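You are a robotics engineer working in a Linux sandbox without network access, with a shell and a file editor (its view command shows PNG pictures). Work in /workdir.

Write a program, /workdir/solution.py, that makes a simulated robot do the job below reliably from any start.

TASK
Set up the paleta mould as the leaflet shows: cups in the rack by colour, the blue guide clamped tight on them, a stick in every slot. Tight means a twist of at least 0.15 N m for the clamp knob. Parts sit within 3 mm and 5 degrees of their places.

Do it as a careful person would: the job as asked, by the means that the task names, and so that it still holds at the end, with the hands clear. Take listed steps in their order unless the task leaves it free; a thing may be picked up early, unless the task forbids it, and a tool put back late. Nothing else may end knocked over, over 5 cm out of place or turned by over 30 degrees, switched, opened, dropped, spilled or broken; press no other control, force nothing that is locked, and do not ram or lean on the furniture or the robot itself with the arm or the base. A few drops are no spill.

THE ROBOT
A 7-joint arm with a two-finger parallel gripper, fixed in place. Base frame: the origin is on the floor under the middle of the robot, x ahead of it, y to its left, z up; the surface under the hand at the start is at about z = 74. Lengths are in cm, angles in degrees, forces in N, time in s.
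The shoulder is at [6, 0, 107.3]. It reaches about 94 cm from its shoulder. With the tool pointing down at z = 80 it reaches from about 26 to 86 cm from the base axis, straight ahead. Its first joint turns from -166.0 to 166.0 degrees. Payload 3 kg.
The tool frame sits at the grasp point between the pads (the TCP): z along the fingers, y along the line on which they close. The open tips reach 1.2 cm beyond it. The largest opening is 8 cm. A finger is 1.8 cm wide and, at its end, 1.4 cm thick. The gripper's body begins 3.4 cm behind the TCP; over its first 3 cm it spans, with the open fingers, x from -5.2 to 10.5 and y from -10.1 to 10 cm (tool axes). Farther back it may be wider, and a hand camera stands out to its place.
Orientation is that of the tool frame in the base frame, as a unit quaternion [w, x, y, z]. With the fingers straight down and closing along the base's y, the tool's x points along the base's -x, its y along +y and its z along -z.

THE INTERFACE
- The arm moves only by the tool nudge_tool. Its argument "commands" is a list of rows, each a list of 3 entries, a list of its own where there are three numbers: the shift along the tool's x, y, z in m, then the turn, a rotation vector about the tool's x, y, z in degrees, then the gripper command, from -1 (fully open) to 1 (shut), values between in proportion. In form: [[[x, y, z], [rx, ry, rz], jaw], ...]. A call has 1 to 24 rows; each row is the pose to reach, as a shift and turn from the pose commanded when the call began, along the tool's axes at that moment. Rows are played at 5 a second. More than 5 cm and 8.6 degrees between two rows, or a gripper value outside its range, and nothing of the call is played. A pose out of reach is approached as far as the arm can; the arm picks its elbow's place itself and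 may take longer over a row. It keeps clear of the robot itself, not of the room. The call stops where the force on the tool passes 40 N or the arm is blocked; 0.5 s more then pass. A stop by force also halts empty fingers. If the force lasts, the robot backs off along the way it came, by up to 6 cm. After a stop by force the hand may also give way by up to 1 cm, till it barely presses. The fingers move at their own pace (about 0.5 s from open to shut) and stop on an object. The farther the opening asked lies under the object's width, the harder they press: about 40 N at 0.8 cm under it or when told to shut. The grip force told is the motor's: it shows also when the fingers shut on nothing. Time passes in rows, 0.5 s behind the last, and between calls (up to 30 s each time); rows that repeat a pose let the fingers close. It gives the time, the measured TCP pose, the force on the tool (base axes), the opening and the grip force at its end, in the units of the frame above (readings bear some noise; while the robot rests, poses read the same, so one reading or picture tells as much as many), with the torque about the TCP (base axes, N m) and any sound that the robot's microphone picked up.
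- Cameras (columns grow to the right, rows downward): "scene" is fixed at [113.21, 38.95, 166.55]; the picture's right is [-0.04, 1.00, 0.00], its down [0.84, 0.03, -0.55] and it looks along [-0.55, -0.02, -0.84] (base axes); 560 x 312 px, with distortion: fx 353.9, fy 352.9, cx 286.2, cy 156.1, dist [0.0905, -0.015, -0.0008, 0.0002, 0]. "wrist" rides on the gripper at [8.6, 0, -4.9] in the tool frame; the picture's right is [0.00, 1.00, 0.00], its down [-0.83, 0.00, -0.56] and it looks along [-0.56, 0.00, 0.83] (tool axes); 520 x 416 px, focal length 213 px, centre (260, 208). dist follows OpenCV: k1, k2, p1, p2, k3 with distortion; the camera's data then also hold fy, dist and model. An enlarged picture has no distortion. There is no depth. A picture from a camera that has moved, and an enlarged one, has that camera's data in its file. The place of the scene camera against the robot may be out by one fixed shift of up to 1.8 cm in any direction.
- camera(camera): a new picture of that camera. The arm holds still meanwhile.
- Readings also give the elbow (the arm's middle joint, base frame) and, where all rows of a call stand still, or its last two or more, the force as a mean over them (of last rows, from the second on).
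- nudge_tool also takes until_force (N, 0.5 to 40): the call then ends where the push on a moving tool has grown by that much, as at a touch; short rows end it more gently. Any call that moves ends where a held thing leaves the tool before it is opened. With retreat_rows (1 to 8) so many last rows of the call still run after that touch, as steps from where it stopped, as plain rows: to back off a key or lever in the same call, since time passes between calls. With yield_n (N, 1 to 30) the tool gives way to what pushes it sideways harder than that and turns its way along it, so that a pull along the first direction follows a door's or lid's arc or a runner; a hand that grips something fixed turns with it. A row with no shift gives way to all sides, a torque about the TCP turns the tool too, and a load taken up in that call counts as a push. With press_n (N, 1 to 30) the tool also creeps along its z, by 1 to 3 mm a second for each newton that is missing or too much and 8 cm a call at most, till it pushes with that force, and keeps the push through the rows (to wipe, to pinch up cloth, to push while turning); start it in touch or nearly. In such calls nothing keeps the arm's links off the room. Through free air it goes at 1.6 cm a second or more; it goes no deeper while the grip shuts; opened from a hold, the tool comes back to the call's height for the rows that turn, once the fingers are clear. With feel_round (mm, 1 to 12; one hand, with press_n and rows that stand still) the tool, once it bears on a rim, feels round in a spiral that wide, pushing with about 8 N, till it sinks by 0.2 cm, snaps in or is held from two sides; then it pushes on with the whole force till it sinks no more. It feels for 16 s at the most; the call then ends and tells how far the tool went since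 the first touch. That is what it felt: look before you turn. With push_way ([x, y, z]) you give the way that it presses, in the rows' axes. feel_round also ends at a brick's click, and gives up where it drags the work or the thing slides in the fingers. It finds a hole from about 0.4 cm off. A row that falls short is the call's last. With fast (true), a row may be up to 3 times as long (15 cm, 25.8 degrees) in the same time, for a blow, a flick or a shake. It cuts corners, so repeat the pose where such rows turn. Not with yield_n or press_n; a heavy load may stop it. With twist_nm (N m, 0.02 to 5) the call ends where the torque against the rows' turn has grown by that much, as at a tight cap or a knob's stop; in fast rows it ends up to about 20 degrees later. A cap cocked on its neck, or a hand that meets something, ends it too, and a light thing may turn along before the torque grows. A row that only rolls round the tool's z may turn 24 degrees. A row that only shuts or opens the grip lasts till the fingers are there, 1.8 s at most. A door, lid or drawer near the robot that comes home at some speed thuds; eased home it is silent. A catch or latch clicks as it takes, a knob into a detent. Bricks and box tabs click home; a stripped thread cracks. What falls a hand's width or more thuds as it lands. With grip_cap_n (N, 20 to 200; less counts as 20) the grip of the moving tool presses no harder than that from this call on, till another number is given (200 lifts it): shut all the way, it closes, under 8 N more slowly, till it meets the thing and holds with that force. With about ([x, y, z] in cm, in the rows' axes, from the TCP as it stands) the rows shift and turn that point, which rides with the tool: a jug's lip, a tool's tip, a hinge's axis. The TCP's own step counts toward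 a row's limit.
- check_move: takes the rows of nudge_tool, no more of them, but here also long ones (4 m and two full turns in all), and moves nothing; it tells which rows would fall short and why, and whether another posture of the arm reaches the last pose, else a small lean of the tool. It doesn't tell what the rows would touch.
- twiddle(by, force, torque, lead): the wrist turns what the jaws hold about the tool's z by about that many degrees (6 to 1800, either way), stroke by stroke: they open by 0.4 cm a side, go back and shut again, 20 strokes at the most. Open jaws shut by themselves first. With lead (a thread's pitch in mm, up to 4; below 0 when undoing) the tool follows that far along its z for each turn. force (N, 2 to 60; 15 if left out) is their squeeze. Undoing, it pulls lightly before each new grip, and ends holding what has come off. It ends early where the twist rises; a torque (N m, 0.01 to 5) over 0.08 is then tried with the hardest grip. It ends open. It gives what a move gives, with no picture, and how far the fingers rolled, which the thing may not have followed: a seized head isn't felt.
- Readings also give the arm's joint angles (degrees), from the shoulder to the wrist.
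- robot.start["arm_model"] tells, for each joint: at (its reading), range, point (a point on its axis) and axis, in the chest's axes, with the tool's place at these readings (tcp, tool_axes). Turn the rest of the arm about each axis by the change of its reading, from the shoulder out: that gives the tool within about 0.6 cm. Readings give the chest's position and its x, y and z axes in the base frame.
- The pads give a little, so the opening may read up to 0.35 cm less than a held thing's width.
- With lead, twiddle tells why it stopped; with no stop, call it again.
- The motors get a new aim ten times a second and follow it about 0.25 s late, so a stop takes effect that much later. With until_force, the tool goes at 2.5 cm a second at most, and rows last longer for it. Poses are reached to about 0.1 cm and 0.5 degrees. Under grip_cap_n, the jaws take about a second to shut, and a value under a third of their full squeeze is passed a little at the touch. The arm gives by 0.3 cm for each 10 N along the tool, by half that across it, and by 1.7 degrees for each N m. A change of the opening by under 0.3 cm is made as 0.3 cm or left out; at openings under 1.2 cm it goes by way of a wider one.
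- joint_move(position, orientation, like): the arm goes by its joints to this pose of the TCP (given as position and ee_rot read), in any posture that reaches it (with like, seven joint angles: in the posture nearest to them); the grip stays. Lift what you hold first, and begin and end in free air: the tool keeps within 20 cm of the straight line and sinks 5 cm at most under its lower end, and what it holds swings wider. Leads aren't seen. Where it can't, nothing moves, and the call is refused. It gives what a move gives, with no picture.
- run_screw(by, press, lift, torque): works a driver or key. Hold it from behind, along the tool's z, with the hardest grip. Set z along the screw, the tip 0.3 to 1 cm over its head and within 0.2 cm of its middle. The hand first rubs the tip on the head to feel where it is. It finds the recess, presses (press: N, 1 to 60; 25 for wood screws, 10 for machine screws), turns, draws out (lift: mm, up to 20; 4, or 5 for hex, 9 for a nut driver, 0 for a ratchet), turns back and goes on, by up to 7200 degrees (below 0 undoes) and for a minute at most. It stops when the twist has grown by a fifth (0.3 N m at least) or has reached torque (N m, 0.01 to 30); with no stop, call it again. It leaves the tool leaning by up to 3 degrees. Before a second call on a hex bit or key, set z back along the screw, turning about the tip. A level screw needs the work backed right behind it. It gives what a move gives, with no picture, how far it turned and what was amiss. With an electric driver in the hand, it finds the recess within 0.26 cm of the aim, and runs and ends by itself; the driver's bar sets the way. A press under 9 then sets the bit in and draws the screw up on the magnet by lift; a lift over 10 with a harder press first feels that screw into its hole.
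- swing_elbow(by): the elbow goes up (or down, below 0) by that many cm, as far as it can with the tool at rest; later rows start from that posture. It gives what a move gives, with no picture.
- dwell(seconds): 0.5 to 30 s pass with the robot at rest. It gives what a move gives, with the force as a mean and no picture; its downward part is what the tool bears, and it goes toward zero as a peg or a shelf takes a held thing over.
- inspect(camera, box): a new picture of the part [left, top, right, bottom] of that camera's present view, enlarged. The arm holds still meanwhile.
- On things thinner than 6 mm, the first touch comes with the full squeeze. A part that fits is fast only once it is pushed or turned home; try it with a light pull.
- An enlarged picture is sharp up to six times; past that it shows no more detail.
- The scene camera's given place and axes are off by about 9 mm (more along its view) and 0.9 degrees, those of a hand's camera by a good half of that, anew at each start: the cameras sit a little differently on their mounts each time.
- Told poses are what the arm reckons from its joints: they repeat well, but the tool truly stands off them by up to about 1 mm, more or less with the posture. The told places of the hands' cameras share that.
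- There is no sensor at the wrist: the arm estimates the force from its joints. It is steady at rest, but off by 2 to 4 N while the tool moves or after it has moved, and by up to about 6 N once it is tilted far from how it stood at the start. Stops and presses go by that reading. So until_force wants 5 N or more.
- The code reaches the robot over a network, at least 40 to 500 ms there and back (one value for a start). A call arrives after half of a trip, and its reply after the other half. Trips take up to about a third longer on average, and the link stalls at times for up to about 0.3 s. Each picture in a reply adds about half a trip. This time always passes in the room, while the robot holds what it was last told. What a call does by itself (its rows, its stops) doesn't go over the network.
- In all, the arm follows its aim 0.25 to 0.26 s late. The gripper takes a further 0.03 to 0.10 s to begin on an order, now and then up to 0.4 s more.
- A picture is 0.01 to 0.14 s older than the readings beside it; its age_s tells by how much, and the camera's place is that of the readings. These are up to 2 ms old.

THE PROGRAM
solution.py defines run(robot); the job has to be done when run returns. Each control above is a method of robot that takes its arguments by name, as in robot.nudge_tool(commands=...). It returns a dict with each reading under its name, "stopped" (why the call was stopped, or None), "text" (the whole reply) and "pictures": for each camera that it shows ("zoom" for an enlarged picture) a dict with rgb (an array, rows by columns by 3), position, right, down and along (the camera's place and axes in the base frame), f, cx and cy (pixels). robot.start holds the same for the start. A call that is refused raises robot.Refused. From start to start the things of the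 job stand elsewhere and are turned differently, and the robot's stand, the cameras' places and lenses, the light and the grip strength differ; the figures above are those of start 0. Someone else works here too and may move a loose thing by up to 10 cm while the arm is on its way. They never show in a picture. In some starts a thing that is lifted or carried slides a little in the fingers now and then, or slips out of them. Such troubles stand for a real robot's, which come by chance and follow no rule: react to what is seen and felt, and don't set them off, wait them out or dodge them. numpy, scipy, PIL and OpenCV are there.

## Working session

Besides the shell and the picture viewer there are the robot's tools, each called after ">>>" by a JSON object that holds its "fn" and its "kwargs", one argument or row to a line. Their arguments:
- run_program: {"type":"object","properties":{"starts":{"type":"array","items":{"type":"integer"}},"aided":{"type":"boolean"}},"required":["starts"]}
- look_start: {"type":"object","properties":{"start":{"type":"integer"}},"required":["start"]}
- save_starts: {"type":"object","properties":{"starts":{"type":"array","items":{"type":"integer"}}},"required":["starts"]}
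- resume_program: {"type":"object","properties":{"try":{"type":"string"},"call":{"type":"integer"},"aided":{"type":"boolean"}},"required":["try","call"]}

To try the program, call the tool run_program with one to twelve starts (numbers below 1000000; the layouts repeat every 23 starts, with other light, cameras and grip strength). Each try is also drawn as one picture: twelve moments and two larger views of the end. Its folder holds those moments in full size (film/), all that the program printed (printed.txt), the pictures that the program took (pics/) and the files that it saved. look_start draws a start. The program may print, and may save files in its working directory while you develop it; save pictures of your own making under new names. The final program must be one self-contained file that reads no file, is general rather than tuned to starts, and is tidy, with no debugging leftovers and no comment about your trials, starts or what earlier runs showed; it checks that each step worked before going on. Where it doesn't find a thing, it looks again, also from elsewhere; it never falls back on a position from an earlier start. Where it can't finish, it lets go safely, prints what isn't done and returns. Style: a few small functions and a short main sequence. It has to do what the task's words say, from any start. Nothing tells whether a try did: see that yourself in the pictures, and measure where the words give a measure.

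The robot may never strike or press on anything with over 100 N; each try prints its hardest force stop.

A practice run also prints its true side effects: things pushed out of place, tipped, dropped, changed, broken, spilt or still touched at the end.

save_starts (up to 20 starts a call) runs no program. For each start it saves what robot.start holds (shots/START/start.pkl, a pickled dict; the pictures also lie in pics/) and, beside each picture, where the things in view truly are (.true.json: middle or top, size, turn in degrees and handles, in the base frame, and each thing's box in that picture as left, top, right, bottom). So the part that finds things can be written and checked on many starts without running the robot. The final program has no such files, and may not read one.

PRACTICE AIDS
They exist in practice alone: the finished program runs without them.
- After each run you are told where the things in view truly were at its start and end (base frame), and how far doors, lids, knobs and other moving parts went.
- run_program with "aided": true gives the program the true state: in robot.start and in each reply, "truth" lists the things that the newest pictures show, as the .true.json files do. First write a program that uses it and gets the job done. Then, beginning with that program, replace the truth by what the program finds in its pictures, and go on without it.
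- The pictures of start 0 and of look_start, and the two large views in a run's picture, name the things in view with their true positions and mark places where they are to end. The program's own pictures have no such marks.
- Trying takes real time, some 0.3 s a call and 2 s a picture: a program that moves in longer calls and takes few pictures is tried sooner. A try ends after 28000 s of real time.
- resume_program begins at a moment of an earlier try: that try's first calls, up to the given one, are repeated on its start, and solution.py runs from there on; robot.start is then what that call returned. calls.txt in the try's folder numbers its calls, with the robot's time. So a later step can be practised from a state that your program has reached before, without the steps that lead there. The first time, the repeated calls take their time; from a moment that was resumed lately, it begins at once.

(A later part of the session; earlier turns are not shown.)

View /workdir/v/a.png

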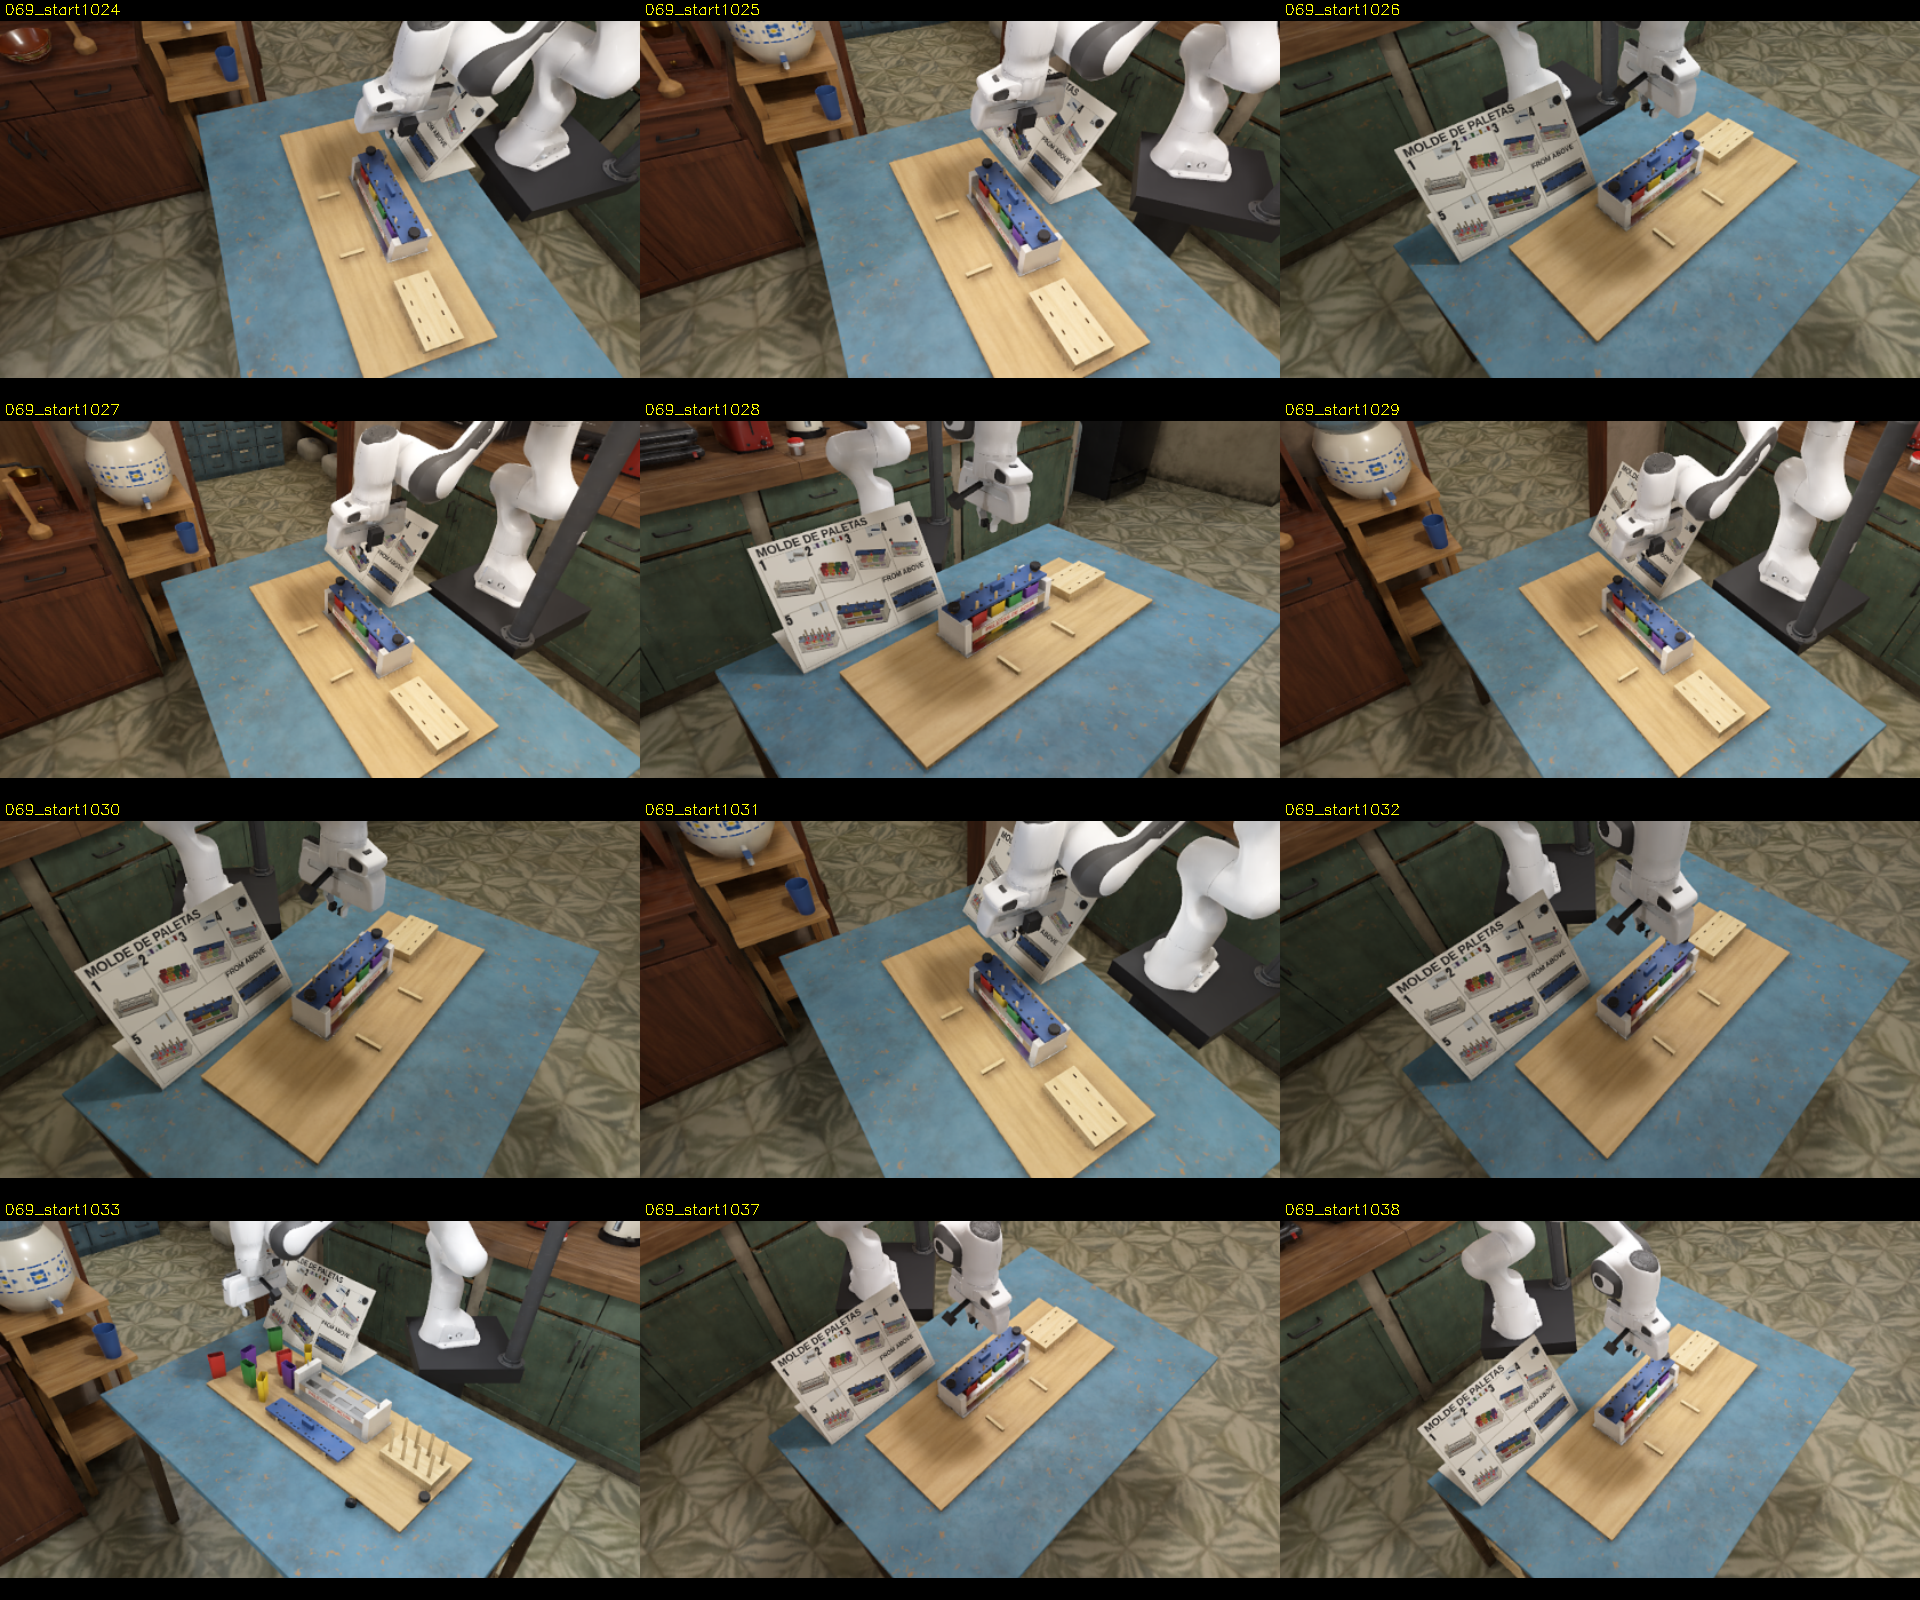

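View /workdir/v/a.png

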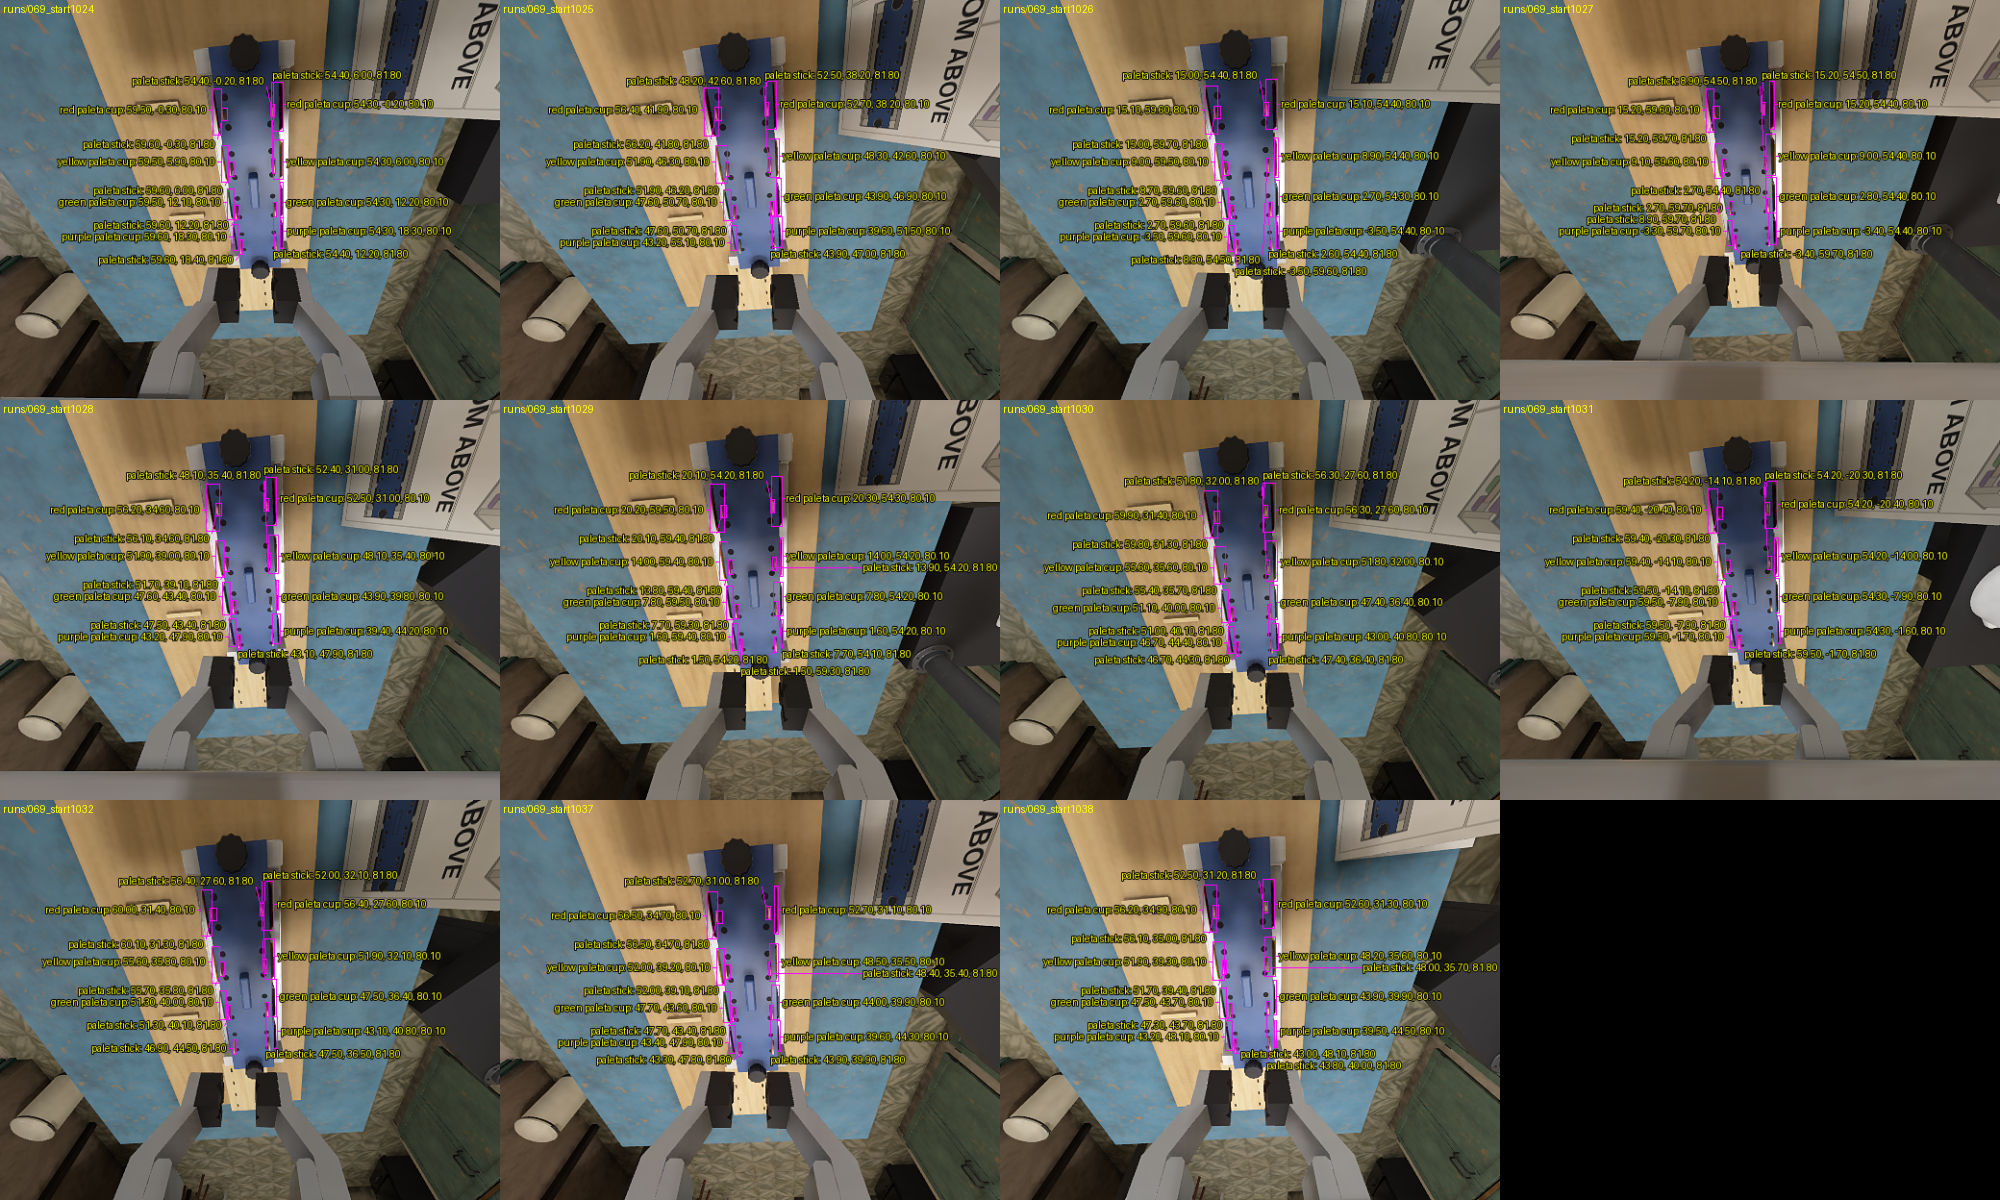

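```bash
cd /workdir && cat src/f_u_sticks.py; sed -n 1,75p src/e_survey.py
```

```text
# ---------------------------------------------------------------- finding a fallen stick

class Strips:
    """For each of 16 directions in a view, a map of how much each pixel looks like the middle of a wooden strip."""

    def __init__(self, view, middle):
        self.view, self.zoom, maps = view, min(8 / view.scale(middle), 1.0), []
        pale, wood = (cv2.resize(view.tint(name), None, fx=self.zoom, fy=self.zoom, interpolation=cv2.INTER_AREA) for name in ("pale", "wood"))
        offsets = grid(*[np.arange(-14.0, 15)] * 2)[..., ::-1]
        for way in np.arange(16) * np.pi / 16:
            normal = np.array([-np.sin(way), np.cos(way)])
            run, across = offsets @ (normal[1], -normal[0]), offsets @ normal
            kernel = across * np.exp(-across ** 2 / 1.3 - run ** 2 / 50)
            edge, best = cv2.filter2D(pale, -1, np.float32(2 * kernel / np.abs(kernel).sum())), 0
            for half in (1.2, 2.5, 4.0):
                left, right = (side * cv2.warpAffine(edge, np.column_stack([np.eye(2), side * half * normal]), edge.shape[::-1]) for side in (1, -1))
                best = np.maximum(best, np.maximum(np.minimum(left, right), 0.5 * np.minimum(-left, -right)))
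            maps.append(wood * best ** 2 / (best ** 2 + 0.035 ** 2))
        self.maps = np.float32(maps)

    def peaks(self, middle, half):
        """The camera's place, and for the clearest strips near the middle the ray to each and the normal of its plane."""
        view, best, eye = self.view, self.maps.max(0), self.view.pose[:3, 3]
        rows, columns = np.nonzero((best == cv2.dilate(best, np.ones((5, 5)))) & (best > 0.2))
        ways = np.sqrt(self.maps[:, rows, columns].T ** 4 @ np.exp(2j * np.pi * np.arange(16) / 16))
        pixels = (np.column_stack([columns, rows]) + 0.5) / self.zoom - 0.5
        rays = unit(np.column_stack([(pixels - view.centre) / view.focal, np.ones(len(rows))]) @ view.pose[:3, :3].T)
        normals = unit(np.cross(rays, np.column_stack([ways.real, ways.imag]) @ view.pose[:3, :2].T))
        near = np.flatnonzero(np.linalg.norm(np.cross(middle - eye, rays), axis=1) < 1.2 * half)
        near = near[np.argsort(-best[rows, columns][near])[:200]]
        return eye, rays[near], normals[near]

    def at(self, points):
        """How well the view shows a strip at each point of rows of points, running along its row."""
        pixels = (self.view.project(points) + 0.5) * self.zoom - 0.5
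        ways = np.round(heading((pixels[:, -1] - pixels[:, 0]).T) * 16 / 180) % 16
        pixels = np.clip(pixels, 0, np.array(self.maps.shape[:0:-1]) - 1) + ways[:, None, None] * (0, self.maps.shape[1])
        return pick(np.concatenate(self.maps), pixels)


def in_sight(view, walls, points):
    """Which points the view shows, and not behind one of the boxes."""
    seen = view.sees(points)
    for pose, half in walls:
        eye, local = carry(inv(pose), view.pose[:3, 3]), carry(inv(pose), points)
        low, high = (-half - eye) / (local - eye), (half - eye) / (local - eye)
        seen &= np.minimum(low, high).max(-1) > np.minimum(np.maximum(low, high).min(-1), 0.97)
    return seen


def stick_ends(middles, ways):
    return middles[:, None] + unit(ways)[:, None] * np.array([[-0.5], [0.5]]) * STICK_LENGTH


def crossings(strips, middle, half):
    """The ends of sticks near the middle that would explain a strip in one view and a strip in another."""
    for (eye, rays, normals), (other, _, planes) in itertools.permutations([one.peaks(middle, half) for one in strips], 2):
        points = eye + rays[:, None] * (planes @ (other - eye) / (rays @ planes.T + 1e-9))[..., None]
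        ways = np.cross(normals[:, None], planes)
        near = (np.abs(points - (*middle[:2], BOARD_HEIGHT + 6)) < (half, half, 8)).all(-1) & (np.linalg.norm(ways, axis=-1) > 0.3)
        ends = stick_ends(points[near], ways[near])
        yield from ends[ends[..., 2].min(1) > BOARD_HEIGHT - 2.5]


def line_scores(strips, walls, ends):
    """How well the views show a stick between each pair of ends, and none beyond them."""
    points = ends[:, :1] + np.r_[-0.22, -0.12, np.linspace(0.04, 0.96, 10), 1.12, 1.22][:, None] * (ends[:, 1:] - ends[:, :1])
    seen = [in_sight(one.view, walls, points) for one in strips]
    shown = sum(one.at(points) * mask for one, mask in zip(strips, seen)) / np.maximum(sum(seen), 2.5)
    return shown[:, 2:-2].mean(1) - 0.3 * shown[:, [0, 1, -2, -1]].mean(1)


def may_rest(boxes, others, ends, slack):
    """Whether a stick between each pair of ends would be none of the others, pass through no box, and bear on some with both halves."""
    points = np.linspace(ends[:, 0], ends[:, 1], 9)
    gaps = distance_to(boxes, points)
    borne = np.maximum(gaps[:5].min(0), gaps[4:].min(0)) < 0.6 + slack
    return borne & (gaps.min(0) > -slack) & ((distance_to(others, points) < 0.5).sum(0) < 4)


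def outlined(view, walls, pose, groups, slack):
    """For the faintest of these groups of a stick's edges, the share that the view shows in one line; NaN where all are hidden."""
    shares = []
    for points, found, normal, _, _ in filter(None, [snap(view, pose, edges, "any", 0.26) for edges in groups]):
        points = carry(pose, points)
        if in_sight(view, walls, points).mean() > 0.7:
            miss = ((found - view.project(points)) * normal).sum(1) / view.scale(points)
            shares.append(np.mean(np.abs(miss - np.clip(np.median(miss), -0.12, 0.12)) < slack))
    return min(shares, default=np.nan)


def fit_stick(views, walls, start, end):
    """Fits a stick near these ends; gives its pose and how well its edges, long sides and tips show. A level one is flat or on edge."""
    axis, shape, shares = level(start, heading(end - start)) @ turn(y=angle(end - start, Z)), Thing(STICK, "any").shape, []
    steep = abs(axis[2, 2]) > 0.55
    slid = [fit(views, axis @ turn(z=roll), shape, (0, 0, 1, 0, 0, 0), (1.0, 0.6, 0.4))[0] for roll in range(0, 180, 30 if steep else 90)]
    pose, share = best_fit(views, slid, shape, (0.2, 0.2, 0.4, 1.5, 1.5, 10 * steep), (0.25, 0.2, 0.15, 0.12, 0.1), shift(*STICK.middle))
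    for view in views:
        edges = silhouette(view, pose, STICK.corners)
        part = np.round(edges[..., 2].sum(1) / STICK_LENGTH)
        shares.append((outlined(view, walls, pose, edges[part == 1][:, None], 0.04),
                       outlined(view, walls, pose, (edges[part == 0], edges[part == 2]), 0.08)))
    return pose, [share, *np.nansum(shares, 0) / np.maximum(np.isfinite(shares).sum(0), 2)]


def search_stick(views, boxes, walls, others, middle, half):
    """Scores and poses for the ways a stick could lie or lean within half of the middle."""
    views, fits, random = [view for view in views if view.camera == "wrist"], [], np.random.default_rng(0)
    strips, boxes = [Strips(view, middle) for view in views], [one for one in boxes if distance_to([one], middle) < 1.5 * half + 6]
    lines = np.array([stick_ends(middle[None], X[None])[0], *crossings(strips, middle, half)])
    lines = lines[np.argsort(-line_scores(strips, walls, lines))[:6000]]
    lines = lines[may_rest(boxes, others, lines, 0.8)]
    while len(lines) and len(fits) < 12:
        first = best = lines[0]
        for spread in (0.8, 0.6, 0.45, 0.3, 0.2):
            tries = best + spread * (random.normal(0, 0.5, (200, 2, 3)) + random.normal(0, 2, (200, 1, 1)) * unit(best[1] - best[0]))
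            tries = np.concatenate([[best], stick_ends(tries.mean(1), tries[:, 1] - tries[:, 0])])
            scores = line_scores(strips, walls, tries) - 0.3 * ~may_rest(boxes, others, tries, 0.1)
            best = tries[scores.argmax()]
        for start, end in (first, best):
            lines = lines[np.linalg.norm(np.cross(lines - start, unit(end - start)), axis=-1).max(1) > 1.2]
        pose, shares = fit_stick(views, walls, *best)
        fits.append((np.mean([scores.max(), *shares]), pose))
    return [(score, pose) for score, pose in fits if may_rest(boxes, others, carry(pose, [[0 * Z, STICK_LENGTH * Z]]), 0.25)[0]]


# ---------------------------------------------------------------- the board and what is fixed on it

def overhead(pose, half, cell):
    """A square grid of points on the plane of pose; rows run along x."""
    axis = np.arange(-half, half + cell / 2, cell)
    return carry(pose, grid(axis, axis, [0.0])[:, :, 0])


def best_match(picture, pattern, cell, yaws):
    """The level pose, from the picture's middle, at which the pattern fits best, and how well."""
    size, best = len(picture), (-1.0, None)
    pattern = np.float32(pattern - pattern.mean())
    for yaw in yaws:
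        turned = cv2.warpAffine(picture, cv2.getRotationMatrix2D(((size - 1) / 2,) * 2, -yaw, 1), (size, size),
                                borderMode=cv2.BORDER_REPLICATE)
        _, score, _, corner = cv2.minMaxLoc(cv2.matchTemplate(turned, pattern, cv2.TM_CCORR) / (pattern ** 2).sum())
        if score > best[0]:
            best = score, turn(z=yaw) @ shift(*(np.array(corner[::-1]) + np.array(pattern.shape) / 2 - size / 2) * cell)
    return best[1], best[0]


def spot(views, material, near, size, half, yaws):
    """Where on the plane of near a rectangle of the material stands out best, and how well."""
    cell, margin = 0.25, min(size) / 4 + 0.5
    points = overhead(near, half, cell)
    seen = [view.sees(points) for view in views]
    shown = sum(view.sample(view.tint(material), points) * mask for view, mask in zip(views, seen))
    picture = np.float32(shown / np.maximum(sum(seen), min(len(views), 2)))
    spots = grid(*[np.arange(-count, count + 1) * cell for count in ((np.array(size) / 2 + margin) // cell)])
    pose, score = best_match(picture, ramp((np.array(size) / 2 - np.abs(spots)).min(-1), -cell / 2, cell / 2), cell, yaws)
    return near @ pose, score


def find_board(view):
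    """The board's frame, roughly: a warm board on a cool table, with the blue guide on the label's side."""
    x, y = np.moveaxis(grid(np.arange(-24, 24.1), np.arange(-48, 48.1)), -1, 0)
    pattern = np.where((np.abs(x) < 16.4) & (np.abs(y) < 39.9), np.where(np.abs(y) < 16, 0.5, 1.0), 0.0)
    plane = shift(z=BOARD_HEIGHT)
    points = overhead(plane, 130, 1.0)
    view.arm.gain[view.camera] = np.ones(3)
    warm = np.where(view.sees(points), np.clip(view.sample(view.tint("warm"), points), -0.3, 0.2), np.float32(0.03))
    pose, score = best_match(warm, pattern, 1.0, np.arange(0, 180, 3))
    if score < 0.12:
        return None
    middle = plane @ pose
    balance(view, middle @ shift(-5.4))
    guide = spot_guide(view, middle @ shift(z=2))
    if guide is None:
        return None
    board = middle @ turn(z=0 if (inv(middle) @ guide)[0, 3] > 0 else 180) @ shift(-5.4)
    return fit([view], board, fixed(BOARD_EDGES, "warm"), (3, 3, 0, 0, 0, 3), (3, 1.5, 0.8))[0]


def find_leaflet(view, board):
    """The leaflet's foot: where a pale panel that faces the board stands out most from what is round it."""
    points, ways = along(LEAFLET_EDGES, 2.5)
    outward = np.cross(ways, LEAFLET_FACE[:3, 2])
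    spots = grid(np.arange(-30, -8, 0.7), np.arange(-42, 42, 0.7), [-TABLE_DROP]).reshape(-1, 1, 3)
    pale, best = view.tint("any").min(-1) + view.tint("any")[..., 0], (-9, None)
    for yaw in np.arange(-16, 17, 2):
        inner, outer = (carry(board, spots + carry(turn(z=yaw), points + side * outward)) for side in (-0.7, 0.7))
        score = (np.clip(view.sample(pale, inner) - view.sample(pale, outer), -0.15, 0.25) * view.sees(outer)).mean(1)
        if score.max() > best[0]:
            best = score.max(), board @ level(spots[score.argmax(), 0], yaw)
    return best[1] if best[0] > 0.1 else None


def find_dots(view, pose, reach):
    """The pixel of each of the guide's dark dots near where pose puts it; NaN where there is none."""
    patch = grid(*[np.arange(-reach - 0.6, reach + 0.61, 0.04)] * 2, [0.0])[:, :, 0]
    middle, found = len(patch) // 2, np.full((len(DOTS), 2), np.nan)
    for i, dot in enumerate(DOTS):
        values = view.sample(view.tint("any")[..., 2].copy(), carry(pose, dot + patch)) ** 2
```

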